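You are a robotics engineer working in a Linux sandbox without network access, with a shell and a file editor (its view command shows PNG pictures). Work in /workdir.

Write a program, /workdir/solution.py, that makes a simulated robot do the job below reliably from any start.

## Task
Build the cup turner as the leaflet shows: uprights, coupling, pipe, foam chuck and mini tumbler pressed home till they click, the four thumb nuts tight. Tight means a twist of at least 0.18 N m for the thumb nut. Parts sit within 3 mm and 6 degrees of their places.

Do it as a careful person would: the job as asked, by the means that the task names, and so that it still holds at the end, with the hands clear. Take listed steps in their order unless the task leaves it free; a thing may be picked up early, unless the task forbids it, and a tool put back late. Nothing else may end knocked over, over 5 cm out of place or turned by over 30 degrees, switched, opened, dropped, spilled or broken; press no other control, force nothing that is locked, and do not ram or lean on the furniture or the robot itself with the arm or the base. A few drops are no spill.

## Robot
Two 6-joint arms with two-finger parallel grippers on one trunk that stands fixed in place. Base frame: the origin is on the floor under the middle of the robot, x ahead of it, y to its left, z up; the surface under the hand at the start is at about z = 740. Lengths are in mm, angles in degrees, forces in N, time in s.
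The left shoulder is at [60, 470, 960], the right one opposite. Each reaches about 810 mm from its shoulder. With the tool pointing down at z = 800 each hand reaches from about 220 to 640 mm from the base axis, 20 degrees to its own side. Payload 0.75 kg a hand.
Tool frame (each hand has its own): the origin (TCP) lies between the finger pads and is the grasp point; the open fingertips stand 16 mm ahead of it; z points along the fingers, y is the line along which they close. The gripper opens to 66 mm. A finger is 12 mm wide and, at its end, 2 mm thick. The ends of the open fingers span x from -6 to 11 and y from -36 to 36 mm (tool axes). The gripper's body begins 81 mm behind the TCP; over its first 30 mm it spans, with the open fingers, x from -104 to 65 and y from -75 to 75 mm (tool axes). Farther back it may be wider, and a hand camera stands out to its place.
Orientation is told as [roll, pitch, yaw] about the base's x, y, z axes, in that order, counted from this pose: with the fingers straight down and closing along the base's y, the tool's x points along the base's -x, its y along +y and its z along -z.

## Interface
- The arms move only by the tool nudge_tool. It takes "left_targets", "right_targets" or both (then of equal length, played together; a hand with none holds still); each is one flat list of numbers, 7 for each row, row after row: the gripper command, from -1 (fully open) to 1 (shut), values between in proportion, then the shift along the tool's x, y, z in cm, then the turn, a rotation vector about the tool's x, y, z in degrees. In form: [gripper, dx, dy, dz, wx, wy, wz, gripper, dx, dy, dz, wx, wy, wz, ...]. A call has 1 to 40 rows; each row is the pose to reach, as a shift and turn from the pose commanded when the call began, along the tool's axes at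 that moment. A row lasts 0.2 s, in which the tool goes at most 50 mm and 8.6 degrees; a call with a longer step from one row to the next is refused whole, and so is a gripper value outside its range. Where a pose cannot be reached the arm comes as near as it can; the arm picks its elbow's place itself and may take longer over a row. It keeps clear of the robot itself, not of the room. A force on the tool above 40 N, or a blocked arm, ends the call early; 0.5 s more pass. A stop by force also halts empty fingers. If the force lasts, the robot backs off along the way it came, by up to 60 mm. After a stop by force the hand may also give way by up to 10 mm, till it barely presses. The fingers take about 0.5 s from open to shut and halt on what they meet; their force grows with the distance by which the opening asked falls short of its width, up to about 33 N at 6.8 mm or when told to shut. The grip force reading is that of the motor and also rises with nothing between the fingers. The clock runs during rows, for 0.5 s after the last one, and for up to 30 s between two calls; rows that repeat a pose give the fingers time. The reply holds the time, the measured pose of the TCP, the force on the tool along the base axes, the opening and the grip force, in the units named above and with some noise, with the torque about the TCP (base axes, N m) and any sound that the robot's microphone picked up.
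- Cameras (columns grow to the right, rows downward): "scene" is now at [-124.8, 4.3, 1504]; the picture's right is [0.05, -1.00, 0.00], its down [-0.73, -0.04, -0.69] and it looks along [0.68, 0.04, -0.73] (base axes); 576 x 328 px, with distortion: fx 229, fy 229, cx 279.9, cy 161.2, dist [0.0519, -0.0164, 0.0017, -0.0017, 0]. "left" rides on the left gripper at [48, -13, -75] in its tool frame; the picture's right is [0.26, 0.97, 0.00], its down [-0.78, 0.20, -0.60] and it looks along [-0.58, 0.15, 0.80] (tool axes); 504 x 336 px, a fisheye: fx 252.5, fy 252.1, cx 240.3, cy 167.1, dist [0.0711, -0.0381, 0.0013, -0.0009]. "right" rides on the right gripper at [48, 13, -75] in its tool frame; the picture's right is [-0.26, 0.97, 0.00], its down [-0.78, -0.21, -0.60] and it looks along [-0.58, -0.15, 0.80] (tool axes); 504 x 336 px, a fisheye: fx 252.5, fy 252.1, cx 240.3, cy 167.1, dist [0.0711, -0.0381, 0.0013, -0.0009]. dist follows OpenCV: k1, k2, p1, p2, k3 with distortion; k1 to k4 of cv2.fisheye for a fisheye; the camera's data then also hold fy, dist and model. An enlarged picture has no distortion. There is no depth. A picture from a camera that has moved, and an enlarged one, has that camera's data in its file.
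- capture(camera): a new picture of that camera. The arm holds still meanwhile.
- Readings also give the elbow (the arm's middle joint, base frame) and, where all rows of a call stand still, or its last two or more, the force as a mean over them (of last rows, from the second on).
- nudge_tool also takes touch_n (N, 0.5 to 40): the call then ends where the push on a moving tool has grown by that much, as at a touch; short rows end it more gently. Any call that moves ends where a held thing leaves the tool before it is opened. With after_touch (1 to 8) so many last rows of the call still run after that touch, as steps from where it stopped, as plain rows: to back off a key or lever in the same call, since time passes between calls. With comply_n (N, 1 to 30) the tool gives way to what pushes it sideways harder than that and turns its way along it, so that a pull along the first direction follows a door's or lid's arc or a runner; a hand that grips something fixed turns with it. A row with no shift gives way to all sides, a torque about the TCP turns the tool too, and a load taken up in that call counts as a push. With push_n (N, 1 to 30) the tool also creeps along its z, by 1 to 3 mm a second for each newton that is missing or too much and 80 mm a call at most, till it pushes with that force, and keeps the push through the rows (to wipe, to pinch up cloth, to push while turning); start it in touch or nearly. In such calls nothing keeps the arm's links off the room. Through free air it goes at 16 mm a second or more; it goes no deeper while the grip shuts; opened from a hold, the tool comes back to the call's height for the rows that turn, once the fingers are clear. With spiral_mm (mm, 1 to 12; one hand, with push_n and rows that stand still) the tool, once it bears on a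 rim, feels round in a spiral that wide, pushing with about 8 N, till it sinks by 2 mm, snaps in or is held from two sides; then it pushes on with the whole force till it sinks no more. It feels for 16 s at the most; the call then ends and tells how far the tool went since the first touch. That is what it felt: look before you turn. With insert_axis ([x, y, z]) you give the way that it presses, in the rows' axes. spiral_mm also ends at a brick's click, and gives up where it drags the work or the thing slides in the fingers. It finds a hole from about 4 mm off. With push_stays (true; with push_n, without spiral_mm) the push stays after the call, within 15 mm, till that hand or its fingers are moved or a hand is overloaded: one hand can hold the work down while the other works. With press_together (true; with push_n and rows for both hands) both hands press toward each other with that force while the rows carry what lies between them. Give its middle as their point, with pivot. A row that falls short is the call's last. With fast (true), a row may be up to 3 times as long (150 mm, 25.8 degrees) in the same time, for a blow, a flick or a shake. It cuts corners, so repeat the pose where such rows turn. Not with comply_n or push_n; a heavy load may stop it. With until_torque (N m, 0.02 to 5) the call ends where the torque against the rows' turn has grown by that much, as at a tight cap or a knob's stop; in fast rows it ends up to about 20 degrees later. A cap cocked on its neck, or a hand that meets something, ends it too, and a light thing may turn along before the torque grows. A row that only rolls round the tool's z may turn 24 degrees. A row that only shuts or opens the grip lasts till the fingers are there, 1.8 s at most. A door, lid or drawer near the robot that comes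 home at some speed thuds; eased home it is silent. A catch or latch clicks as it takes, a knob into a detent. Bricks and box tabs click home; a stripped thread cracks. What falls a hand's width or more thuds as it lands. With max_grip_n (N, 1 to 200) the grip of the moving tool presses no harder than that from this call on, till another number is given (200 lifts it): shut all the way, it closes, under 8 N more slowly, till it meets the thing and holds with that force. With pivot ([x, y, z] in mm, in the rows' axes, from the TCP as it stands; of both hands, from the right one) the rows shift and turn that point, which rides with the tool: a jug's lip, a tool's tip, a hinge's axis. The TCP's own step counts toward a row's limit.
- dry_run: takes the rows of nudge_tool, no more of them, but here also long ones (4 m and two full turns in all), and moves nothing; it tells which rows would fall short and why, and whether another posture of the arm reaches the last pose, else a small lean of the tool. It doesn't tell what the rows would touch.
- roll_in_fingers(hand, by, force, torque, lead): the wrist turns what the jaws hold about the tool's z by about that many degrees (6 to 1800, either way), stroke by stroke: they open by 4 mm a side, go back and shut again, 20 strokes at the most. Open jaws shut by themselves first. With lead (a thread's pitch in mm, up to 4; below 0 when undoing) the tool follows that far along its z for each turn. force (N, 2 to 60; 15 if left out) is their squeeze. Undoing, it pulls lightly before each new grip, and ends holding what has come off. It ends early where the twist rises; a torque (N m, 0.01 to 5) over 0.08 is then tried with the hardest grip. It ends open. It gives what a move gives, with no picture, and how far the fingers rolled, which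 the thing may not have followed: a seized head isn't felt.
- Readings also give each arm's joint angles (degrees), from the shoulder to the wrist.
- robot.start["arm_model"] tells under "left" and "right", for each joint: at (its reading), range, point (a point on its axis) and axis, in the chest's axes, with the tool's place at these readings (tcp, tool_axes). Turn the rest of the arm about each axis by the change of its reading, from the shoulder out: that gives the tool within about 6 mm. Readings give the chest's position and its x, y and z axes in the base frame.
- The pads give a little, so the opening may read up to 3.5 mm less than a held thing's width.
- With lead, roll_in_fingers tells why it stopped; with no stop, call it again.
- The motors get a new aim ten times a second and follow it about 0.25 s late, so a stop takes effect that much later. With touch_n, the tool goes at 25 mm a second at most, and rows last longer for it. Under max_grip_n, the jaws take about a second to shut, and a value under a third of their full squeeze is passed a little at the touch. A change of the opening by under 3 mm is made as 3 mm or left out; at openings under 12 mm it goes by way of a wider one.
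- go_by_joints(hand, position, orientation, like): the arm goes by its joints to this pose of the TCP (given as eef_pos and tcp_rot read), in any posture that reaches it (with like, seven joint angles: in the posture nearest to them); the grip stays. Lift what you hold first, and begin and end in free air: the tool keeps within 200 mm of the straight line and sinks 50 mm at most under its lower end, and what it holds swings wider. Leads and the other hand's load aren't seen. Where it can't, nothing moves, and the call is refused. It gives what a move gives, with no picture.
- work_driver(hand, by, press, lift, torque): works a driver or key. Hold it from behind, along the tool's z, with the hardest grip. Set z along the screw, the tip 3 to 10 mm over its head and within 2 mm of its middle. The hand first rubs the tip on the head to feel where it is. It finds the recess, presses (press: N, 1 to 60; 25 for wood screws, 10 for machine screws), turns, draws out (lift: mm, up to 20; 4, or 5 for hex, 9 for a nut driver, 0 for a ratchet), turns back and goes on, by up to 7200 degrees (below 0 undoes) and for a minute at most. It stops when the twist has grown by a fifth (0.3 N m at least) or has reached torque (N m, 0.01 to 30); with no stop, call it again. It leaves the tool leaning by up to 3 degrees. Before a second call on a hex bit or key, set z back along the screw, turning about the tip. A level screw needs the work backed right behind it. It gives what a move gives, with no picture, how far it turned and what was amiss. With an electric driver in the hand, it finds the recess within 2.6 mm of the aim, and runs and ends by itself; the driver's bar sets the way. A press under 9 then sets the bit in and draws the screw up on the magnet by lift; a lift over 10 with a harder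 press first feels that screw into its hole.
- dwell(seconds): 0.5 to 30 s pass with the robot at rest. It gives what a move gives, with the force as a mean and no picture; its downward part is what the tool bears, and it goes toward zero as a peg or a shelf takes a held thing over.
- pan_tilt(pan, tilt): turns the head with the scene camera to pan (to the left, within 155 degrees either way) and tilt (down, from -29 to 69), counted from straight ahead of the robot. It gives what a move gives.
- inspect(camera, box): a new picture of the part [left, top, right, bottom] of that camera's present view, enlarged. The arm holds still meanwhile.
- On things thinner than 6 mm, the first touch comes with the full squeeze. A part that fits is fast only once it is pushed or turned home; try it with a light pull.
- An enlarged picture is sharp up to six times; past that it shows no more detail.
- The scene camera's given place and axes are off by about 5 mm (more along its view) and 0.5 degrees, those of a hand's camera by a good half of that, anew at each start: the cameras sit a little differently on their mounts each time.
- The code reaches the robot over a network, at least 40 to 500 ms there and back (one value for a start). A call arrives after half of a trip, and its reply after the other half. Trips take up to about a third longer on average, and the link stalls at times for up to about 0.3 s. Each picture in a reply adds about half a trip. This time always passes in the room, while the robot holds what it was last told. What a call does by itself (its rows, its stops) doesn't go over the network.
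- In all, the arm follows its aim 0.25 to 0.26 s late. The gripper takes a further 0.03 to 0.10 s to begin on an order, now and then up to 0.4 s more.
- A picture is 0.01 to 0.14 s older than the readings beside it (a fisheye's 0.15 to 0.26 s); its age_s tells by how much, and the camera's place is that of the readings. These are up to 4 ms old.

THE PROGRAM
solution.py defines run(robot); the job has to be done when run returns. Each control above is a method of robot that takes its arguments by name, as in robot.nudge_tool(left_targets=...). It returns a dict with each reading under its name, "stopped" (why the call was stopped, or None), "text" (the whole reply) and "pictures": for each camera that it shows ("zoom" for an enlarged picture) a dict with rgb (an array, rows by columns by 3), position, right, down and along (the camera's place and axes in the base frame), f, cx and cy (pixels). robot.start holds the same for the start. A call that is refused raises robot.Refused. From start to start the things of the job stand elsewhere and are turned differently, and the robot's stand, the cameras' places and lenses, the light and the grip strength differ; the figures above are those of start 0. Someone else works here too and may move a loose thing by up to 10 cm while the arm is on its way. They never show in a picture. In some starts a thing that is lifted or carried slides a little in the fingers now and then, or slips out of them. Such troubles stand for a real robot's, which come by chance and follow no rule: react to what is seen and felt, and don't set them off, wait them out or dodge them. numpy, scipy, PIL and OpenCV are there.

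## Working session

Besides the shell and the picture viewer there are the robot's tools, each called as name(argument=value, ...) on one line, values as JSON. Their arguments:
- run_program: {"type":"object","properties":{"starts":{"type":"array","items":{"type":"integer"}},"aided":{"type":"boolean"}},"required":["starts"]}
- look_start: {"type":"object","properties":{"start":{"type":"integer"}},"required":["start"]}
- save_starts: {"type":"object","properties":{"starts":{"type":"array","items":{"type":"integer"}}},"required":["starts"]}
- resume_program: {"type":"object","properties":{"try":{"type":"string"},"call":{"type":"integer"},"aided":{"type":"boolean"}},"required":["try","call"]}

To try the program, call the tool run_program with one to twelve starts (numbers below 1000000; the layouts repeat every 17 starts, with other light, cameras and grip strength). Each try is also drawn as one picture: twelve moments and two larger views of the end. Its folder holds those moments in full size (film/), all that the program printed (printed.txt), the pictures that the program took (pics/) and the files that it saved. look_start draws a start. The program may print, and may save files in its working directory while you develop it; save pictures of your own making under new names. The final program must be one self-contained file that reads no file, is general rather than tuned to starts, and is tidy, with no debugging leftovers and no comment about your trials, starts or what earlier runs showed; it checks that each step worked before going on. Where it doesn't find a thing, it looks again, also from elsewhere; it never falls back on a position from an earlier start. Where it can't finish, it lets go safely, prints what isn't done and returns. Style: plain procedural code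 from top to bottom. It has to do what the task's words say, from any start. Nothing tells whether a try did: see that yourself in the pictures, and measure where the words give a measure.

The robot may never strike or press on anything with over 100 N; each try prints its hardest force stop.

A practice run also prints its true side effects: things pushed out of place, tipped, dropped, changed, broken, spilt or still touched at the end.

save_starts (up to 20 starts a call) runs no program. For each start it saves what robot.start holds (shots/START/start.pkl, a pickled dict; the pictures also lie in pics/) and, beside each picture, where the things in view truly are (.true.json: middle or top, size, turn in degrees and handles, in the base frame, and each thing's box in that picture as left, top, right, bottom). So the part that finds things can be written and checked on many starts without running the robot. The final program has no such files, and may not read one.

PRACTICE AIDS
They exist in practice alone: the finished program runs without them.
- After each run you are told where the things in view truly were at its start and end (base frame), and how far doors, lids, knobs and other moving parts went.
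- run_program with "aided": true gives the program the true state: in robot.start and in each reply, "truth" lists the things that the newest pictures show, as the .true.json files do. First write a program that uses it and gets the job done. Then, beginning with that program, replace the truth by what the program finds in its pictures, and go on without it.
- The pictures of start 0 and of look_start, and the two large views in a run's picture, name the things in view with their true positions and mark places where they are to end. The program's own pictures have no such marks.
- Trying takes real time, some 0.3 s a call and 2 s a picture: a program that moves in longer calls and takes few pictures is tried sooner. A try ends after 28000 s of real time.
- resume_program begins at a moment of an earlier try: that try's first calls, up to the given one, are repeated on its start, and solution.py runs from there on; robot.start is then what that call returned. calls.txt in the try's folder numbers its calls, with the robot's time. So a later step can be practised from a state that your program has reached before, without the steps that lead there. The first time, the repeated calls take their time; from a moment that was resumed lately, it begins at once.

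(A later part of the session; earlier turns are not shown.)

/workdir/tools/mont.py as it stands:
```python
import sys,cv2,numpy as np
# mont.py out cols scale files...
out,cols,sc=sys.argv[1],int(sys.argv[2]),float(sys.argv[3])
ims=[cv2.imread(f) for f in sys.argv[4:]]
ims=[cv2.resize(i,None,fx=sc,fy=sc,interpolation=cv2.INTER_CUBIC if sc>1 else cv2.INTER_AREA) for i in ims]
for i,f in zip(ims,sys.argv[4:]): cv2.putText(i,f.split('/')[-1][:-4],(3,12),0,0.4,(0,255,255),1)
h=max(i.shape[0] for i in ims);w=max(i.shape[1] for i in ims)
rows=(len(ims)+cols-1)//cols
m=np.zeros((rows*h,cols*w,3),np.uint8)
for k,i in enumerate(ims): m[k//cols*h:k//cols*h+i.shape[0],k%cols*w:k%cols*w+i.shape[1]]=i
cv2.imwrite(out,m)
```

```bash
cd /workdir; sed -n 596,732p runs/043_start64/log.txt | cut -c1-190 | grep -v "  settle"; cat /tmp/crop.py; D=runs/043_start64/ov; python3 tools/mont.py /tmp/m.jpg 3 0.9 $D/377.jpg $D/380.jpg $D/381.jpg $D/384.jpg $D/385.jpg $D/396.jpg
```

```text
[540 1249s] === SEAT 12 pipe
[540 1249s] station [446.5 161.6 739.4] base [446.5 161.6 739.4] -92
[543 1257s]   #251 tumbler right sc 0.71 su 8 [ 8.5 -0.   0.9  0.2 -0.4  0.4] 0.6s
[547 1264s] PRINT Setback: the tumbler was not reached, as something is in the hand's way.
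[552 1272s]   #252 left tray scene sc 0.92 su 1 [-1.1 -0.2 -0.1 -0.   0.1  0. ] 0.3s
[553 1272s]   #253 right tray scene sc 0.89 su 2 [ 6.3  0.1  0.2 -0.1  0.  -0.1] 0.4s
[557 1272s]   #254 search tumbler scene sc 0.70 su 2 ov 0.46 [ 629.7 -250.6  787.2] up [1.0, 0.1, -0.0] 1.2s
[557 1272s] station [446.5 161.6 739.4] base [446.5 161.6 739.4] -92
[559 1281s]   #255 tumbler right sc 0.71 su 2 [ 9.8 -2.  -7.2  0.7  1.3  0.8] 0.5s
[559 1281s]   #256 search tumbler right sc 0.75 su 9 ov 0.49 [ 638.7 -252.6  781.3] up [1.0, 0.09, 0.02] 1.3s
[559 1281s]   set_aside tumbler [ 638.7 -252.6  781.3]
[561 1290s]   #257 tumbler right sc 0.54 su 2 [ 1.1  0.3 -1.3  0.5 -0.7 -0.3] 0.5s
[566 1298s]   shut tcp [ 636.  -240.4  788.5] F [ 2.6  0.8 -0.2] M [-0.06, 0.07, 0.06] w 53.1 g 33.1
[569 1304s]   #258 tumbler right sc 0.45 su 1 [ 0.2  0.2  0.5 -0.1  0.6  0.3] 0.2s
[569 1304s]   #259 tumbler right sc 0.45 su 0 [ 0.1  0.2  0.5 -0.1  0.6  0.2] 0.2s
[569 1304s]   held seen True [   0.    -2.2   16.8 -164.9    0.5    1.1]
[573 1312s]   set_aside tumbler [ 453.3 -379.6  766.8]
[573 1312s] PLAN pipe right w 21.4  here tcp [ 710.8 -287.   779.9] z [0.43, 0.51, -0.75] x [0.26, -0.86, -0.44] 5.9s
[575 1323s]   #260 pipe right sc 0.73 su 4 [ 2.3  1.   2.   0.  -0.1  0.3] 0.3s
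[580 1330s]   shut tcp [ 715.2 -286.6  784.7] F [ 1.2 -0.1  0.4] M [-0.04, 0.0, 0.04] w 19.8 g 33.3
[581 1332s] PLAN pipe right w 21.4  air tcp [477.5 -84.3 948.7] z [0.22, 0.5, -0.84] x [0.13, -0.87, -0.48] 5.4s
[583 1341s]   #261 pipe right sc 0.49 su 3 [-0.5  1.4  2.5  2.2  0.   0.2] 0.4s
[583 1341s]   #262 pipe right sc 0.50 su 1 [-0.4  1.7  2.4  2.2  0.   0.2] 0.5s
[583 1341s]   held seen True [ -0.1  -4.8   1.7 -26.1  -2.3  14.8]
[583 1341s] PLAN pipe left w 26.6 firm air tcp [477.6  85.4 962.7] z [0.26, 0.04, -0.97] x [0.01, -1.0, -0.04] 0.8s
[585 1346s]   #263 pipe left sc 0.74 su 5 [ 1.4  0.8 -3.9 -1.4 -0.  -1.5] 0.3s
[589 1353s]   shut tcp [481.7  86.4 957.4] F [-3.6  3.5 -0.5] M [0.1, -0.03, -0.03] w 25.4 g 32.9
[591 1356s] PLAN pipe left w 26.6 firm seat tcp [450.4 241.3 842.4] z [-0.0, -0.03, -1.0] x [-0.05, -1.0, 0.03] 1.3s
[599 1376s]   hold_down tcp [390.9   9.9 777. ] F [-1.   0.6 15.9] M [0.29, -0.18, -0.08] w 1.6 g 0.1
[600 1376s]   #264 base+ left sc 0.28 su 17 [5.4 5.  2.4 0.3 0.  0.1] 1.1s
[600 1376s]   #265 base+ left sc 0.51 su 3 [ 6.6 11.   0.3  0.2  0.2  0.2] 0.7s
[601 1376s]   #266 base+ scene sc 0.48 su 1 [-0.4 -1.9 -0.4  0.   0.1 -0.2] 0.6s
[601 1376s]   #268 pipe left+scene sc 0.68 su 27 [ 0.2 -0.3 -4.7 -1.3  0.  -0.6] 0.8s
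[601 1376s]   held seen True [  0.6  -4.9  -0.1 -29.9  -0.2  -0.4]
[606 1385s]   #269 base+ left sc 0.52 su 0 [-0.2 -0.6 -0.2 -0.1 -0.1 -0.3] 0.6s
[607 1385s]   #270 base+ scene sc 0.52 su 1 [-0.5 -1.2  0.   0.   0.1  0.1] 0.7s
[607 1385s]   #272 pipe left+scene sc 0.75 su 4 [-0.5  1.  -0.6 -0.4 -0.  -0.4] 0.8s
[607 1385s]   held seen True [ -0.4  -5.    1.  -29.8   0.1   0. ]
[610 1390s]   #273 base+ left sc 0.50 su 0 [-0.3  0.2  0.1 -0.1 -0.1  0. ] 0.5s
[611 1390s]   #274 base+ scene sc 0.54 su 1 [-0.4 -1.3  0.   0.1  0.2  0.2] 0.5s
[611 1390s]   #276 pipe left+scene sc 0.73 su 0 [ 0.   0.1 -0.3  0.1 -0.   0. ] 0.5s
[611 1390s]   held seen True [ -0.5  -5.    1.1 -29.8   0.   -0. ]
[612 1393s]   push n2 f0 miss [ 0.1 -0.8  0.  -0.1 -0.2 -0.1] tcp [455.  242.2 850.5] F [ 5.9 -3.6 -0.2] help [390.8   9.8 777. ] [ 2.1  0.7 17.9]
[613 1394s]   push n2 f0 miss [-0.9  1.   0.5 -0.   0.   0.1] tcp [454.3 248.1 851. ] F [ 7.1 -3.8 -0.6] help [390.8   9.8 777. ] [ 0.2  1.3 17.3]
[614 1396s]   push n2 f0 miss [ 0.5 -2.   0.3 -0.3 -0.  -0. ] tcp [455.8 251.1 850.8] F [ 5.7 -4.8  0.4] help [390.7   9.8 777. ] [ 1.2  1.8 18.5]
[615 1397s]   push n2 f0 miss [ 0.1 -4.8  0.7 -0.5 -0.1 -0.4] tcp [455.5 251.4 851.2] F [ 4.8 -6.3 -0.9] help [390.7   9.8 777. ] [ 1.5  0.8 18.2]
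[616 1398s]   push n1 f4 miss [-0.5 -2.   0.2 -0.4  0.1 -0. ] tcp [454.9 251.9 850.7] F [-0.2 -8.   2. ] help [390.7   9.8 777. ] [ 5.4 12.  18.6]
[617 1399s]   push n1 f8 miss [-0.8 -2.2  0.3 -0.3  0.2  0.2] tcp [454.6 252.3 850.8] F [  4.  -13.4   1.1] help [390.7   9.7 776.9] [ 5.3 13.1 18.3]
[618 1400s]   push n1 f12 miss [ 4.8 10.8 -0.2  0.6 -0.1  0.6] tcp [460.3 265.3 850.2] F [ 3.8 -8.5  0.3] help [390.3  -9.5 750.1] [-0.9  2.4  4.7]
[619 1401s]   work_in left -13.4 tcp [460.1 265.  850.2] F [-0.7 -0.1  0.6] M [-0.01, -0.02, 0.01] w 25.4 g 33.2
[627 1418s] PRINT Setback: no clear way was found.
[640 1445s]   hold_down tcp [380.5  -3.9 737.3] F [0.9 1.1 1.2] M [0.07, -0.09, -0.09] w 1.8 g 0.0
[641 1446s]   push n2 f0 miss [ 1.2 -0.8 -0.2 -0.  -0.3 -0. ] tcp [452.8  63.8 865.4] F [ 7.1 -8.6  0.3] help [380.2  -4.3 736.8] [1.  1.4 1.9]
[642 1448s]   push n2 f0 miss [-0.6 -2.8  0.4 -0.1 -0.1 -0.1] tcp [451.2  66.1 866. ] F [ 7.7 -8.6 -0.2] help [379.8  -4.9 736.2] [-0.2  0.3  1.8]
[643 1449s]   push n2 f0 miss [ 0.3 -0.9  0.9  0.1 -0.2 -0.1] tcp [452.2  70.1 866.6] F [ 6.9 -6.8 -0.6] help [379.6  -5.2 735.8] [1.  0.  0.9]
[644 1450s]   push n2 f0 miss [-0.3 -1.4  0.3 -0.1  0.1 -0.1] tcp [451.8  73.7 865.9] F [ 7.  -7.4  0.3] help [379.5  -5.6 735.5] [-0.2  0.1  1.7]
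[645 1451s]   push n2 f0 miss [ 0.4 -0.6  0.4  0.1 -0.1 -0.1] tcp [452.6  78.  866.1] F [ 7.5 -7.7 -1. ] help [379.4  -5.8 735.1] [-1.3  0.8  0.7]
[646 1452s]   push n2 f0 miss [-0.1 -1.3  1.  -0.2  0.1 -0.2] tcp [452.3  81.8 866.6] F [ 7.1 -7.7 -0.4] help [379.1  -5.7 734.8] [-0.2  0.1  1.2]
[647 1454s]   push n2 f0 miss [ 0.9 -1.9  0.8 -0.1  0.  -0.2] tcp [453.4  84.9 866.4] F [ 7.7 -7.4 -0.3] help [378.9  -6.  734.5] [-0.9 -0.9  0.6]
[648 1455s]   work_in left -8.7 tcp [453.3  85.2 865.7] F [-0.3 -0.1 -0.9] M [-0.02, -0.02, 0.03] w 1.0 g 0.0
[651 1460s]   press_home pipe owed 1
[656 1471s]   push n2 f0 miss [ 1.5 -0.4 -0.   0.  -0.3 -0.1] tcp [461.2 296.9 900.4] F [ 1.7 -0.3  1.8]
[657 1472s]   push n2 f0 miss [ 0.2 -1.   0.2 -0.2  0.  -0.2] tcp [460.  296.4 895.5] F [ 0.4 -0.6  2.9]
[658 1474s]   push n2 f0 miss [ 1.3 -0.9  2.6 -0.2 -0.2  0.1] tcp [461.  296.4 893.1] F [ 0.7  0.2 14. ]
[659 1475s]   push n2 f0 miss [ 1.3 -0.9  5.  -0.2 -0.7 -0. ] tcp [460.9 296.5 893.2] F [-3.9  0.  15. ]
[660 1476s]   push n1 f4 miss [ 1.  -0.9  2.7 -0.1 -0.6 -0.1] tcp [460.7 296.4 893.4] F [-2.6  1.1  4.9]
[661 1477s]   push n1 f8 miss [ 1.  -0.9  2.4 -0.2 -0.1 -0.1] tcp [460.8 296.4 893.2] F [-4.   1.7  7.6]
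[662 1478s]   push n1 f12 miss [ 1.4 -0.8  2.3 -0.2 -0.4 -0.1] tcp [461.1 296.5 893. ] F [-1.4  0.7 21.6]
[663 1479s]   push n1 f16 miss [ 1.2 -0.8  2.5 -0.1 -0.4  0.1] tcp [460.9 296.5 893.1] F [-0.2  0.4 21.7]
[664 1480s]   push n1 f20 miss [ 1.3 -0.9  2.4 -0.2 -0.4  0.2] tcp [461.  296.5 892.9] F [ 2.8  0.5 26.9]
[665 1481s]   push n1 f24 miss [ 1.1 -0.7  2.5 -0.1 -0.4  0.1] tcp [460.8 296.6 893. ] F [ 3.8 -1.1 24.1]
[666 1482s]   push n1 f28 miss [ 1.2 -0.7  2.4 -0.1 -0.4  0.1] tcp [460.9 296.6 892.9] F [ 5.7 -1.2 30.5]
[667 1483s]   work_in left 5.4 tcp [460.8 296.4 893.4] F [ 0.  -0.1  5.6] M [-0.01, 0.1, 0.0] w 1.0 g 0.0
[669 1487s]   press_home motor upright owed 1
[673 1493s]   push n2 f0 miss [ 0.8 -0.8 -1.  -0.1 -0.2  0.1] tcp [456.5 179.6 873. ] F [ 1.2 -0.5  2.9]
[674 1495s]   push n2 f0 miss [ 0.4 -1.6 -0.7 -0.2  0.1  0. ] tcp [456.2 178.8 867.3] F [ 0.7 -1.   1.1]
[675 1496s]   push n2 f0 miss [ 1.6 -1.8  4.5 -0.3 -0.2 -0. ] tcp [457.3 178.6 866.8] F [-1.  -0.7 13.1]
[676 1497s]   push n2 f4 miss [ 1.2 -1.7  2.5 -0.1 -0.4 -0.1] tcp [456.9 178.6 866.8] F [ 3.4 -3.2  9.8]
[677 1498s]   push n2 f8 miss [ 1.1 -2.4  2.  -0.3 -0.4 -0.1] tcp [456.7 178.  866.3] F [-1.4  1.2 12.9]
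[678 1500s]   push n2 f12 miss [ 0.7 -2.3  2.4 -0.3 -0.3 -0.2] tcp [456.4 178.1 866.2] F [ 2.8 -3.  18.8]
[679 1501s]   push n2 f16 miss [ 0.8 -2.2  2.4 -0.3 -0.3 -0.1] tcp [456.5 178.2 866.1] F [ 3.  -4.3 22. ]
[680 1502s]   push n2 f20 miss [ 1.  -2.2  2.4 -0.3 -0.4 -0.1] tcp [456.6 178.2 866. ] F [ 0.  -2.1 23.3]
[681 1503s]   push n2 f24 miss [ 0.7 -2.   2.5 -0.3 -0.3 -0.1] tcp [456.4 178.4 866. ] F [ 3.1 -4.6 26. ]
[682 1504s]   push n2 f28 miss [ 0.8 -2.   2.4 -0.3 -0.3 -0.1] tcp [456.5 178.4 865.9] F [-1.5 -1.9 26.3]
[683 1506s]   work_in left 4.2 tcp [456.8 178.4 866.8] F [-3.   2.8  2.4] M [-0.06, -0.07, 0.02] w 1.1 g 0.6
[685 1509s]   press_home pipe upright owed 1
[694 1526s]   hold_down tcp [382.9  -1.1 738.6] F [-1.7 -1.5  4.1] M [-0.02, -0.08, -0.07] w 1.4 g 0.0
[695 1528s]   push n2 f0 miss [ 1.2 -0.4 -0.1 -0.  -0.5  0. ] tcp [452.8  64.3 865.5] F [ 7.7 -7.8  0.2] help [382.5  -1.  738.3] [-1.  -0.6  4.9]
[696 1529s]   push n2 f0 miss [ 0.5 -1.7  0.8 -0.2 -0.3  0. ] tcp [452.2  67.7 866.4] F [ 7.7 -6.6 -0.8] help [382.3  -0.9 738.1] [-2.1  0.6  4.3]
[697 1530s]   push n2 f0 miss [ 0.3 -1.3 -0.  -0.2 -0.2 -0. ] tcp [452.3  71.4 865.6] F [ 6.7 -7.9 -0.4] help [382.1  -1.  737.8] [-2.2  0.   4.3]
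[698 1531s]   push n2 f0 miss [ 0.1 -1.5  0.9 -0.2 -0.2 -0. ] tcp [452.2  74.9 866.5] F [ 7.2 -7.8 -0.4] help [381.9  -1.1 737.6] [-2.   0.5  4.9]
[699 1532s]   push n2 f0 miss [ 0.3 -0.2  0.3 -0.2 -0.2 -0.1] tcp [452.5  79.7 865.9] F [ 7.1 -7.4 -0.5] help [381.9  -1.2 737.3] [-1.7 -0.7  4.8]
[700 1534s]   push n2 f0 miss [ 0.3  0.1  1.2 -0.2 -0.2 -0.1] tcp [452.7  84.8 866.8] F [ 8.1 -7.5 -0.5] help [381.7  -1.2 737.1] [-1.8 -0.2  4.9]
[701 1535s]   work_in left -8.5 tcp [452.6  84.9 866.5] F [ 0.1 -0.3  0.1] M [0.01, 0.01, 0.01] w 1.0 g 0.0
[704 1540s]   press_home coupling owed 1
[705 1540s]   #277 base+ left sc 0.35 su 8 [ 2.7  2.6  2.7  0.4 -0.1 -0.3] 0.5s
[705 1540s]   #278 base+ left sc 0.58 su 3 [ 3.8 13.5  0.4  0.1 -0.  -0.1] 0.8s
[705 1540s]   #279 pipe left sc 0.66 su 0 [ 0.3 -1.   0.   0.  -0.  -0.1] 0.4s
[705 1540s]   look_in_seat True 0.66 [-0.2  0.4 -0.   0.   0.   0. ]
[705 1540s] PRINT Setback: the pipe is not home.
[709 1552s] PLAN pipe left w 26.6 firm here tcp [459.8 265.5 851. ] z [0.0, 0.0, -1.0] x [-0.04, -1.0, -0.0] 0.9s
[711 1557s]   #280 pipe left sc 0.70 su 0 [ 0.3 -1.3 -0.6  0.7 -0.   0.2] 0.4s
[714 1562s]   shut tcp [459.8 263.5 851.3] F [ 0.9 -0.6 -0.1] M [0.11, 0.06, -0.02] w 25.4 g 32.7
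[715 1564s] PLAN pipe left w 26.6 firm seat tcp [459.4 264.5 850.8] z [0.0, 0.0, -1.0] x [-0.04, -1.0, -0.0] 1.1s
[722 1577s]   hold_down tcp [399.3  35.1 779.2] F [ 2.2  4.  16.1] M [0.08, -0.02, 0.0] w 1.4 g 0.1
[723 1577s]   #281 base+ left sc 0.55 su 0 [ 0.4  0.4 -0.2  0.2 -0.2  0. ] 0.5s
[724 1577s]   #282 base+ scene sc 0.50 su 1 [-0.4 -1.9 -0.5  0.2  0.   0.2] 0.4s
[724 1577s]   #284 pipe left+scene sc 0.72 su 0 [-0.1  0.3  0.1 -0.1 -0.1 -0.1] 0.5s
[724 1577s]   held seen True [ -0.5  -5.    1.3 -29.9   0.2   0.1]
[727 1582s]   #285 base+ left sc 0.50 su 0 [ 0.2 -0.4  0.1  0.1  0.1  0.3] 0.6s
[728 1582s]   #286 base+ scene sc 0.52 su 1 [-0.6 -1.7 -0.3  0.1  0.2 -0.2] 0.7s
[728 1582s]   #288 pipe left+scene sc 0.68 su 0 [ 0.1 -0.2  1.  -0.5  0.   0. ] 0.7s
[728 1582s]   held seen True [ -0.3  -5.1   1.1 -29.9   0.7   0.2]
[729 1586s]   push n2 f0 miss [-0.7 -0.1  0.7  0.   0.1 -0.1] tcp [458.8 255.5 851.3] F [ 6.9 -3.8 -2.3] help [399.3  35.  779.1] [ 1.8  3.5 17.7]
[730 1587s]   push n2 f0 miss [ 0.5  0.4  0.2 -0.2  0.1 -0.3] tcp [460.2 260.9 850.9] F [ 5.5 -2.8 -1.5] help [399.3  35.  779.1] [ 3.2  3.8 17.3]
[731 1588s]   push n2 f0 miss [ 0.6 -1.2  0.1 -0.4  0.1 -0.5] tcp [460.5 264.8 850.8] F [ 5.3 -5.3 -2.2] help [399.2  35.  779.1] [ 2.3  4.8 17.3]
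[732 1590s]   push n2 f0 miss [-0.4 -4.9  0.9 -0.5 -0.2 -0.3] tcp [459.6 265.  851.7] F [ 4.4 -7.8 -3.1] help [399.2  35.1 779.1] [ 2.4  4.5 17. ]
[733 1591s]   push n1 f4 miss [-0.2 -2.4  0.9 -0.5 -0.2 -0.2] tcp [459.7 265.1 851.6] F [-3.  -5.5  0.1] help [398.6  33.5 779.2] [-0.4  1.2 16.7]
[734 1592s]   push n1 f8 miss [-0.1 -2.3  0.8 -0.4 -0.1 -0.1] tcp [459.9 265.3 851.5] F [-6.9 -8.3  0.2] help [398.4  32.6 779.2] [ 1.3  8.4 19.1]
[735 1593s]   >> nudge_tool None ['heard: snap']
[735 1593s]   push n1 f12 miss [ 0.  -1.1  0.2 -0.3  0.1  0. ] tcp [460.  266.7 850.9] F [  4.9 -16.4   3.9] help [398.4  30.2 778.6] [-2.8  7.  20. ]
[736 1594s]   work_in left -0.7 tcp [459.9 266.6 851. ] F [-0.5  0.4 -1.5] M [0.09, 0.02, 0.02] w 25.4 g 33.2
[739 1599s] SAVED 13 real 2299 cpu 392 {'real_nudge_tool': 1692, 'n_nudge_tool': 590, 'real_pan_tilt': 1, 'n_pan_tilt': 1, 'real_capture': 1, 'n_capture': 1, 'real_inspect': 203, 'n_inspect'
[739 1599s] === SEAT 13 pipe clamp
import sys,pickle,cv2,numpy as np
sys.path.insert(0,'/workdir'); sys.path.insert(0,'/workdir/tools')
import importlib.util
sp=importlib.util.spec_from_file_location('core','/workdir/core.py'); S=importlib.util.module_from_spec(sp); sp.loader.exec_module(S)
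import dev
def crop(fn,model=None,T=None,size=300,k=1.25):
    d=dev.replay(S,fn); v=d['view']; m=model or d.get('model') or S.MODELS[d['kind']]; T=d['fit']['pose'] if T is None else T
    px=S.project(v,S.apply(T,m['hull'])); c=(px.max(0)+px.min(0))/2; h=(px.max(0)-px.min(0)).max()/2*k; s=size/(2*h)
    A=np.array([[s,0,size/2-s*c[0]],[0,s,size/2-s*c[1]]]); raw=cv2.warpAffine(np.ascontiguousarray(d['pic']['rgb'][...,::-1]),A,(size,size),flags=cv2.INTER_CUBIC)
    ov=raw.copy(); kk=S.visible_edges(v,m,T)
    for p in S.project(v,S.apply(T,m['points'][kk])): cv2.circle(ov,tuple(np.round((A@np.r_[p,1])*8).astype(int)),5,(0,255,255),-1,cv2.LINE_AA,3)
    cv2.putText(raw,fn.split('/')[-1][:-4],(3,12),0,0.45,(0,255,255),1)
    return np.vstack([raw,ov])
if __name__=='__main__':
    cv2.imwrite('/tmp/m.jpg',np.hstack([crop(f'/workdir/runs/{sys.argv[1]}/ov/{int(n):03d}.pkl') for n in sys.argv[2:]]))
```

View /tmp/m.jpg

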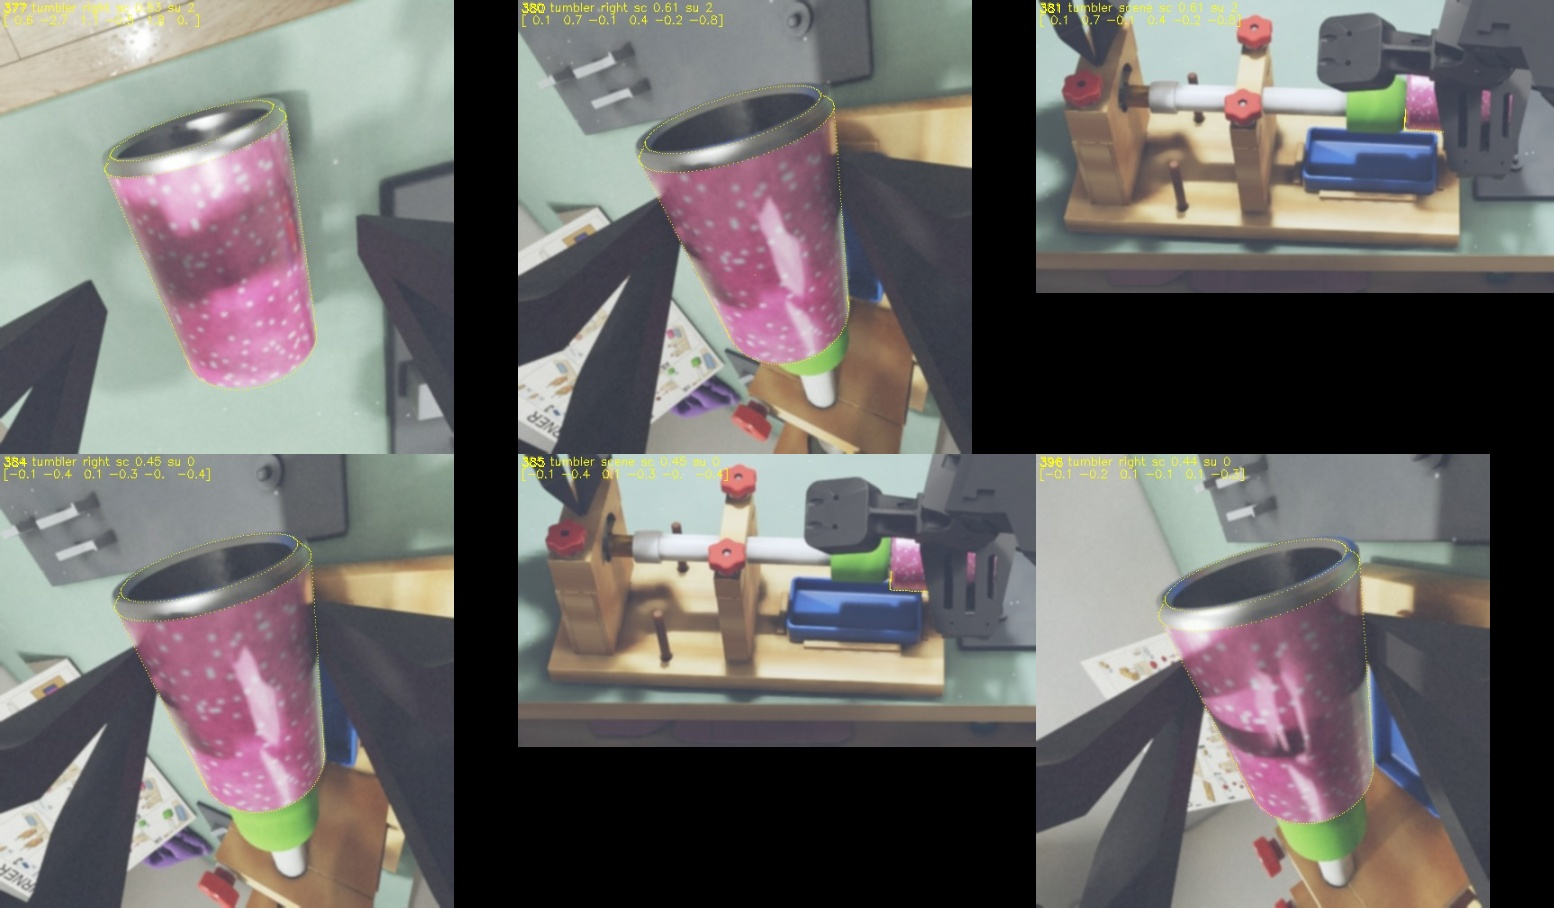

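```bash
cd /workdir; L=runs/043_start65/log.txt; sed -n '/surveyed/,/SAVED 0/p' $L | cut -c1-150 | grep -i nut; sed -n '/=== SEAT 9/,/=== SEAT 11/p' $L | grep -vE "  settle|  roll|regrip|base\+|tray scene|held seen|push n" | cut -c1-200 | head -110
```

```text
     thumb nut [ 370. -345.  756.] up [-0.  0.  1.] 
     thumb nut [ 388. -390.  761.] up [-0.  0.  1.] 
     thumb nut [ 367. -448.  757.] up [ 0.1 -0.1  1. ] 
     thumb nut [ 360. -291.  749.] up [ 0.  -0.1  1. ]
[282 535s] === SEAT 9 thumb nut
[282 535s] station [364.2 -40.3 739.2] base [364.2 -40.3 739.2] -90
[282 535s] PLAN thumb nut right w 27  here tcp [ 370.5 -345.   773.1] z [-0.15, -0.21, -0.97] x [0.5, 0.83, -0.25] 9.9s
[285 554s]   #180 thumb nut right sc 0.86 su 0 [-1.8  0.6  0.8 -0.8  0.3 -0.5] TRUE ([373.0, -340.0, 757.0], -92.0, 0) [ 368.3 -344.5  756.5] 0.8s
[285 554s]   #181 search thumb nut right sc 0.86 su 0 ov 0.66 [ 368.3 -344.5  756.5] up [-0.01, -0.0, 1.0] 10.8s
[289 572s]   shut tcp [ 368.7 -344.3  774.5] F [-1.1 -0.9  0.1] M [0.04, -0.11, 0.05] w 26.0 g 32.7
[290 574s] PLAN thumb nut right w 27  stop tcp [ 304.  -176.1  783.8] z [0.44, -0.5, -0.75] x [-0.07, -0.85, 0.52] 10.3s
[292 592s]   #182 thumb nut right sc 0.65 su 0 [ 0.1 -0.1 -0.1 -0.2  0.3 -0.3] TRUE ([313.0, -186.0, 799.0], 120.0, 54) [ 310.  -187.3  798.2] 0.3s
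[297 600s] PLAN thumb nut left w 27  here tcp [ 304.  -180.8  786.3] z [0.44, -0.49, -0.75] x [0.07, 0.85, -0.52] 3.4s
[300 612s]   #183 thumb nut left sc 0.02 su 0 [ 0.5  1.  -0.  -0.3  0.1 -0. ] TRUE ([327.0, -242.0, 748.0], -97.0, 180) [ 312.  -186.4  772.5] 0.3s
[300 612s]   #184 search thumb nut left sc 0.24 su 0 ov 0.37 [ 304.3 -201.4  770.6] up [0.42, 0.11, -0.9] 4.7s
[300 612s] PRINT Setback: the thumb nut is not where it was.
[310 626s]   #187 search thumb nut scene sc 0.10 su 0 ov -0.11 [ 306.8 -213.   765.9] up [-0.06, -0.33, 0.94] 3.5s
[311 626s]   #188 search thumb nut scene sc 0.65 su 0 ov 0.68 [ 323.5 -245.9  746.7] up [0.02, 0.02, -1.0] 2.9s
[311 626s] station [364.2 -40.3 739.2] base [364.2 -40.3 739.2] -90
[311 626s] PLAN thumb nut right w 27  here tcp [ 387.5 -389.7  778.5] z [0.12, -0.23, -0.97] x [-0.44, 0.86, -0.26] 9.1s
[313 648s]   #189 thumb nut right sc 0.87 su 0 [-0.6  0.1  0.1 -0.6 -0.1  0.1] TRUE ([392.0, -385.0, 762.0], 88.0, 0) [ 387.2 -389.9  761.3] 0.6s
[313 648s]   #190 search thumb nut right sc 0.87 su 0 ov 0.77 [ 387.2 -389.9  761.3] up [0.0, -0.01, 1.0] 8.3s
[318 664s]   shut tcp [ 386.9 -389.7  779.2] F [-1.1 -0.9 -0.3] M [0.07, -0.06, 0.02] w 26.0 g 32.8
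[319 666s] PLAN thumb nut right w 27  stop tcp [ 304.1 -175.7  783.4] z [0.44, -0.5, -0.75] x [-0.07, -0.85, 0.53] 7.8s
[321 680s]   #191 thumb nut right sc 0.64 su 0 [ 0.2  0.2 -0.3 -0.1  0.   0. ] TRUE ([313.0, -187.0, 798.0], -131.0, 55) [ 310.5 -188.1  797.5] 0.4s
[328 691s] PLAN thumb nut left w 31  here tcp [ 306.1 -181.2  786.4] z [0.32, -0.55, -0.77] x [-0.39, 0.67, -0.63] 3.4s
[331 703s]   #192 thumb nut left sc 0.08 su 9 [-7.7 -0.6 -1.  -1.  -2.7 -1. ] TRUE ([321.0, -224.0, 756.0], 145.0, 141) [ 302.9 -189.8  771.2] 0.5s
[331 703s]   #193 search thumb nut left sc 0.14 su 1 ov 0.10 [ 298.1 -197.   769.8] up [-0.09, -0.34, 0.94] 7.0s
[331 703s] PRINT Setback: the thumb nut is not where it was.
[340 718s]   #196 search thumb nut scene sc 0.39 su 1 ov 0.29 [ 324.6 -221.3  752. ] up [-0.13, -0.83, 0.54] 4.2s
[341 718s]   #197 search thumb nut scene sc 0.52 su 0 ov 0.33 [ 319.8 -230.7  750.6] up [0.62, 0.04, 0.78] 2.7s
[341 718s] station [364.2 -40.3 739.2] base [364.2 -40.3 739.2] -90
[341 718s] PLAN thumb nut right w 27  here tcp [ 364.4 -448.6  774.5] z [0.09, -0.17, -0.98] x [0.28, 0.95, -0.14] 9.9s
[343 741s]   #198 thumb nut right sc 0.80 su 0 [-1.4 -0.  -0.3 -0.6 -0.3  0.1] TRUE ([372.0, -443.0, 758.0], -134.0, 11) [ 365.8 -447.7  757.2] 0.8s
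[343 741s]   #199 search thumb nut right sc 0.81 su 1 ov 0.73 [ 365.8 -447.7  757.2] up [0.11, -0.15, 0.98] 8.1s
[348 758s]   shut tcp [ 362.7 -448.   774.6] F [ 0.3 -0.9  0. ] M [-0.02, -0.09, 0.03] w 26.0 g 33.4
[349 760s] PLAN thumb nut right w 27  stop tcp [ 304.  -176.3  783.9] z [0.44, -0.5, -0.75] x [-0.07, -0.85, 0.52] 10.3s
[351 778s]   #200 thumb nut right sc 0.61 su 0 [ 0.3  0.4 -0.5 -0.  -0.   0. ] TRUE ([313.0, -187.0, 797.0], 49.0, 55) [ 309.5 -188.5  795.6] 0.4s
[355 785s] PLAN thumb nut left w 27  here tcp [ 303.4 -180.6  786.3] z [0.44, -0.49, -0.75] x [0.07, 0.85, -0.52] 3.5s
[358 798s]   #201 thumb nut left sc 0.14 su 4 [-4.3 -1.5  0.2 -0.1  2.4  2.3] TRUE ([319.0, -202.0, 767.0], 36.0, 45) [ 306.5 -188.8  772.7] 0.6s
[358 798s]   #202 search thumb nut left sc 0.22 su 1 ov 0.19 [ 335.1 -235.2  750.5] up [-0.11, -0.61, 0.78] 7.0s
[358 798s] PRINT Setback: the thumb nut is not where it was.
[368 814s]   #205 search thumb nut scene sc 0.55 su 1 ov 0.43 [ 316.6 -206.7  764.7] up [-0.14, -0.69, 0.71] 3.7s
[368 814s] station [364.2 -40.3 739.2] base [364.2 -40.3 739.2] -90
[368 814s] PLAN thumb nut right w 27  here tcp [ 360.6 -295.6  765. ] z [-0.05, 0.6, -0.8] x [-0.02, -0.8, -0.6] 13.0s
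[370 838s]   #206 thumb nut right sc 0.57 su 10 [ 0.4  3.1  0.1 -2.9 -4.5 -0.2] TRUE ([363.0, -287.0, 749.0], -59.0, 11) [ 360.1 -287.5  749. ] 0.6s
[370 838s]   #207 search thumb nut right sc 0.57 su 6 ov 0.48 [ 360.1 -287.8  749.1] up [0.19, 0.03, 0.98] 8.8s
[375 855s]   shut tcp [ 359.7 -291.7  766.6] F [-1.8 -0.1  0.1] M [-0.07, -0.03, -0.06] w 26.0 g 32.3
[376 857s] PLAN thumb nut right w 27  stop tcp [505.1   8.9 763.5] z [0.0, 0.7, -0.71] x [0.0, -0.71, -0.7] 13.1s
[378 873s]   #208 thumb nut right sc 0.53 su 1 [ 0.1  0.2  0.3  0.1 -0.4 -0. ] TRUE ([507.0, 19.0, 773.0], -60.0, 0) [505.4  16.5 775.2] 0.3s
[378 873s]   #209 thumb nut right sc 0.52 su 0 [ 0.1  0.3  0.3  0.1 -0.4  0. ] TRUE ([507.0, 19.0, 773.0], -60.0, 0) [505.4  16.6 775.1] 0.5s
[386 886s] PLAN thumb nut left w 27  here tcp [506.1  25.6 761.1] z [0.0, -0.5, -0.87] x [-0.0, -0.87, 0.5] 1.9s
[389 896s]   #210 thumb nut left sc 0.92 su 2 [-0.4 -3.5  0.8 -0.   0.3 -0. ] TRUE ([507.0, 18.0, 748.0], -60.0, 0) [505.7  13.1 748.1] 0.4s
[393 903s]   shut tcp [505.9  21.7 761.9] F [-0.7  0.1 -0.2] M [0.04, 0.08, -0.01] w 26.0 g 33.1
[394 905s] PLAN thumb nut left w 27  stop tcp [341.5 395.5 760.8] z [-0.25, -0.44, -0.86] x [-0.43, -0.75, 0.5] 2.2s
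[396 911s]   #211 thumb nut left sc 0.87 su 1 [ 0.3  0.7  0.6  0.3 -0.   0.2] TRUE ([337.0, 392.0, 772.0], -90.0, 1) [338.3 388.1 773.5] 0.4s
[402 921s] PLAN thumb nut left w 27 firm here tcp [338.1 387.6 758.2] z [0.0, -0.0, -1.0] x [-1.0, -0.0, -0.0] 0.6s
[404 925s]   #212 thumb nut left sc 0.72 su 2 [ 0.1  0.   1.6  0.3 -0.1 -0.1] TRUE ([336.0, 391.0, 748.0], -90.0, 0) [338.2 387.6 748.8] 0.4s
[407 930s]   shut tcp [338.1 387.2 759.8] F [-0.6 -0.1 -0.2] M [0.02, -0.02, -0.04] w 26.0 g 32.8
[408 932s] PLAN thumb nut left w 27 firm seat tcp [404.1  84.8 904.8] z [-0.0, -0.0, -1.0] x [-0.87, -0.5, 0.0] 0.7s
[410 936s]   #214 thumb nut left sc 0.65 su 1 [0.3 0.4 0.3 0.3 0.1 0. ] TRUE ([404.0, 90.0, 916.0], -60.0, 1) [402.8  85.8 916. ] 0.3s
[414 942s]   #216 thumb nut left sc 0.65 su 0 [ 0.   0.  -0.1  0.1 -0.  -0.1] TRUE ([405.0, 88.0, 903.0], -59.0, 0) [403.8  84.1 902.9] 0.4s
[417 947s]   work_in left 5.6 tcp [404.2  83.7 904.5] F [-1.6  1.  -1.8] M [0.0, -0.26, -0.04] w 26.0 g 33.6
[433 1004s]   >> nudge_tool stopped in row 10 (left hand): the torque grew by the amount asked; the commanded pose is now the measured one ['stopped in row 10 (left hand): the torque grew by the amoun
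[442 1016s]   #218 thumb nut left sc 0.65 su 5 [  1.2  -0.1  -0.5   0.3  -0.1 -27.7] TRUE ([409.0, 89.0, 888.0], -88.0, 0) [408.1  84.7 887.4] 0.4s
[442 1016s]   look_in_seat True 0.65 [  0.1   1.3   0.    0.1   0.3 -27.7]
[442 1016s] SAVED 10 real 1417 cpu 347 {'real_nudge_tool': 895, 'n_nudge_tool': 317, 'real_pan_tilt': 1, 'n_pan_tilt': 1, 'real_capture': 1, 'n_capture': 1, 'real_inspect': 161, 'n_inspect': 123}
[442 1016s] === SEAT 10 thumb nut
[442 1016s] station [366.6 -39.8 739.2] base [366.6 -39.8 739.2] -90
[445 1026s]   #219 thumb nut right sc 0.37 su 1 [-0.1  1.   0.2  0.4  1.3 -1.4] TRUE ([322.0, -224.0, 756.0], 144.0, 142) [ 319.7 -229.7  750.8] 0.5s
[445 1026s]   #220 search thumb nut right sc 0.33 su 2 ov 0.23 [ 318.6 -226.6  754.9] up [0.61, -0.02, -0.79] 8.9s
[445 1026s] PRINT Setback: the thumb nut is not where it was.
[454 1041s]   #223 search thumb nut scene sc 0.32 su 0 ov 0.14 [ 320.1 -231.5  750.3] up [0.62, -0.03, 0.79] 2.2s
[455 1041s]   #224 search thumb nut scene sc 0.32 su 0 ov 0.14 [ 320.  -231.2  750.2] up [0.54, -0.02, 0.84] 2.6s
[458 1051s]   #225 search thumb nut right sc 0.51 su 1 ov 0.41 [ 320.  -229.8  748.9] up [0.62, 0.01, 0.79] 6.1s
[459 1060s] station [366.6 -39.8 739.2] base [366.6 -39.8 739.2] -90
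[461 1066s]   #226 thumb nut right sc 0.38 su 0 [-0.3 -0.3  1.9  0.3  0.2 -0.3] TRUE ([322.0, -224.0, 756.0], 144.0, 142) [ 319.6 -230.1  750.8] 0.4s
[461 1066s]   #227 search thumb nut right sc 0.32 su 0 ov 0.23 [ 319.6 -230.1  750.8] up [0.61, 0.01, 0.79] 8.4s
[464 1080s]   shut tcp [ 320.1 -233.5  766.2] F [-0.9 -0.8 -0.3] M [0.05, -0.05, -0.02] w 26.0 g 33.3
[467 1089s]   #228 thumb nut right sc 0.49 su 0 [ 0.1  0.   0.4  0.3 -0.2  0.1] TRUE ([341.0, -282.0, 779.0], -30.0, 180) [ 336.3 -283.9  772.2] 0.3s
[467 1089s]   #229 thumb nut right sc 0.49 su 0 [ 0.1  0.   0.4  0.3 -0.2  0.1] TRUE ([341.0, -282.0, 779.0], -30.0, 180) [ 336.3 -283.9  772.2] 0.5s
[471 1096s]   set_aside thumb nut [ 336.1 -283.3  747.2]
[471 1096s] PLAN thumb nut right w 16  here tcp [ 324.4 -242.8  766.5] z [-0.03, -0.01, -1.0] x [-0.15, -0.99, 0.01] 2.7s
[473 1102s]   #230 thumb nut right sc 0.48 su 0 [ 0.1 -0.   0.4  0.8 -0.9 -0.1] TRUE ([327.0, -245.0, 748.0], -98.0, 180) [ 323.6 -245.9  747.2] 0.5s
[473 1102s]   #231 search thumb nut right sc 0.49 su 0 ov 0.64 [ 323.6 -245.9  747.2] up [0.0, -0.01, -1.0] 6.1s
[476 1113s]   shut tcp [ 324.4 -242.7  767.3] F [-0.3  0.4 -0.2] M [-0.02, 0.01, 0.05] w 14.7 g 33.2
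[477 1115s] PLAN thumb nut right w 16  air tcp [394.9 -17.6 940.9] z [-0.0, 1.0, -0.0] x [-0.87, -0.0, -0.5] 3.1s
[479 1123s]   #232 thumb nut right sc 0.48 su 1 [ 0.   0.1 -0.1 -0.4 -0.  -0.3] TRUE ([391.0, 3.0, 944.0], -179.0, 91) [391.1   1.2 946.9] 0.3s
[479 1123s]   #233 thumb nut right sc 0.48 su 1 [ 0.   0.1 -0.1 -0.4 -0.  -0.3] TRUE ([391.0, 3.0, 944.0], -179.0, 91) [391.1   1.2 946.9] 0.8s
[479 1123s] PLAN thumb nut left w 27  air tcp [390.9  18.6 947.1] z [0.13, -0.97, -0.21] x [-0.48, -0.25, 0.84] 3.2s
[481 1132s]   #234 thumb nut left sc 0.81 su 6 [-2.6 -3.1 -4.4 -0.5  0.4  0.6] TRUE ([391.0, 4.0, 945.0], -179.0, 91) [388.4  -1.9 944. ] 0.4s
[485 1139s]   shut tcp [388.3  15.3 945. ] F [ 0.1  0.3 -0.1] M [0.1, -0.02, 0.02] w 26.0 g 32.8
[487 1142s] PLAN thumb nut left w 27  stop tcp [332.3 390.  761.2] z [0.01, 0.26, -0.97] x [0.01, -0.97, -0.26] 3.3s
[490 1156s]   #235 thumb nut left sc 0.06 su 1 [-0.1  0.9  0.5 -1.5 -0.2  0. ] TRUE ([333.0, 392.0, 768.0], -179.0, 1) [339.5 387.7 772.8] 0.3s
[490 1156s]   #236 thumb nut left sc 0.14 su 5 [-0.2 -7.1  7.6 -7.8 -0.2 -0.2] TRUE ([333.0, 392.0, 768.0], -179.0, 1) [339.3 379.7 779.9] 0.5s
[490 1156s]   #237 thumb nut left sc 0.15 su 2 [-0.2 -9.8  9.2 -6.2 -0.3 -0.2] TRUE ([333.0, 392.0, 768.0], -179.0, 1) [339.3 377.1 781.6] 0.6s
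[490 1156s]   #238 thumb nut left sc 0.15 su 9 [-0.3 -7.7  6.9 13.8 -0.2  0.5] TRUE ([333.0, 392.0, 768.0], -179.0, 1) [339.2 378.7 780.3] 0.7s
[490 1156s]   #239 thumb nut left sc 0.11 su 6 [-0.3 -7.3  6.2 -7.9 -0.3 -0.1] TRUE ([333.0, 392.0, 768.0], -179.0, 1) [339.2 380.4 777.8] 0.8s
[490 1156s]   #240 thumb nut left sc 0.12 su 3 [-0.2 -4.1  3.9 -9.2 -0.  -0.3] TRUE ([333.0, 392.0, 768.0], -179.0, 1) [339.3 382.3 778.5] 0.6s
[490 1156s]   #241 thumb nut left sc 0.08 su 3 [-0.2 -4.3  6.6 -0.9  0.  -0.2] TRUE ([333.0, 392.0, 768.0], -179.0, 1) [339.3 384.6 777.8] 0.5s
[490 1156s]   #242 thumb nut left sc 0.14 su 4 [-0.1 -8.8  4.5  1.2  0.1 -0.1] TRUE ([333.0, 392.0, 768.0], -179.0, 1) [339.4 378.1 780.2] 0.9s
[490 1156s]   #243 thumb nut left sc 0.07 su 5 [-0.2 -4.9  7.8 -9.7 -0.1 -0.2] TRUE ([333.0, 392.0, 768.0], -179.0, 1) [339.3 385.1 779.2] 0.5s
[495 1170s] PLAN thumb nut left w 27 firm here tcp [338.1 387.4 758.3] z [0.01, -0.0, -1.0] x [-0.0, -1.0, 0.0] 0.6s
[497 1172s]   #244 thumb nut left sc 0.78 su 6 [-5.3  1.7  1.7  0.7  0.2  0.7] TRUE ([332.0, 392.0, 748.0], -180.0, 0) [332.9 389.  749. ] 0.4s
[497 1172s]   #245 search thumb nut left sc 0.78 su 1 ov 0.68 [332.9 389.  749. ] up [0.01, -0.0, 1.0] 5.8s
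[501 1185s]   shut tcp [332.7 389.4 759.7] F [-0.8  0.2 -0.3] M [0.04, 0.12, 0.01] w 26.0 g 33.0
[502 1187s] PLAN thumb nut left w 27 firm seat tcp [326.7  85.1 904.4] z [-0.0, -0.0, -1.0] x [-0.0, -1.0, 0.0] 0.8s
[504 1191s]   #247 thumb nut left sc 0.70 su 1 [-0.2  0.3  0.3 -0.2 -0.2 -0.1] TRUE ([328.0, 89.0, 918.0], 180.0, 1) [326.6  85.6 917.6] 0.4s
[509 1198s]   #249 thumb nut left sc 0.70 su 0 [ 0.  -0.  -0.  -0.1  0.   0. ] TRUE ([329.0, 89.0, 905.0], 180.0, 1) [326.9  85.5 904.4] 0.2s
[517 1208s]   #251 thumb nut left sc 0.69 su 0 [-0.   0.  -0.   0.1 -0.   0. ] TRUE ([330.0, 88.0, 905.0], 180.0, 1) [328.1  84.9 904. ] 0.4s
[520 1213s]   work_in left 5.9 tcp [327.7  85.5 903.6] F [ 1.7 -3.2  1.8] M [0.06, -0.17, 0.05] w 26.0 g 33.0
[536 1273s]   >> nudge_tool stopped in row 6 (left hand): the torque grew by the amount asked; the commanded pose is now the measured one ['stopped in row 6 (left hand): the torque grew by the amount 
[544 1283s]   #253 thumb nut left sc 0.57 su 2 [ -0.2   0.1  -0.5   0.2  -0.3 -26.9] TRUE ([408.0, 91.0, 888.0], -88.0, 0) [327.1  87.9 886.9] 0.4s
[544 1283s]   look_in_seat True 0.57 [  0.1   0.2   0.   -0.4  -0.1 -26.9]
```

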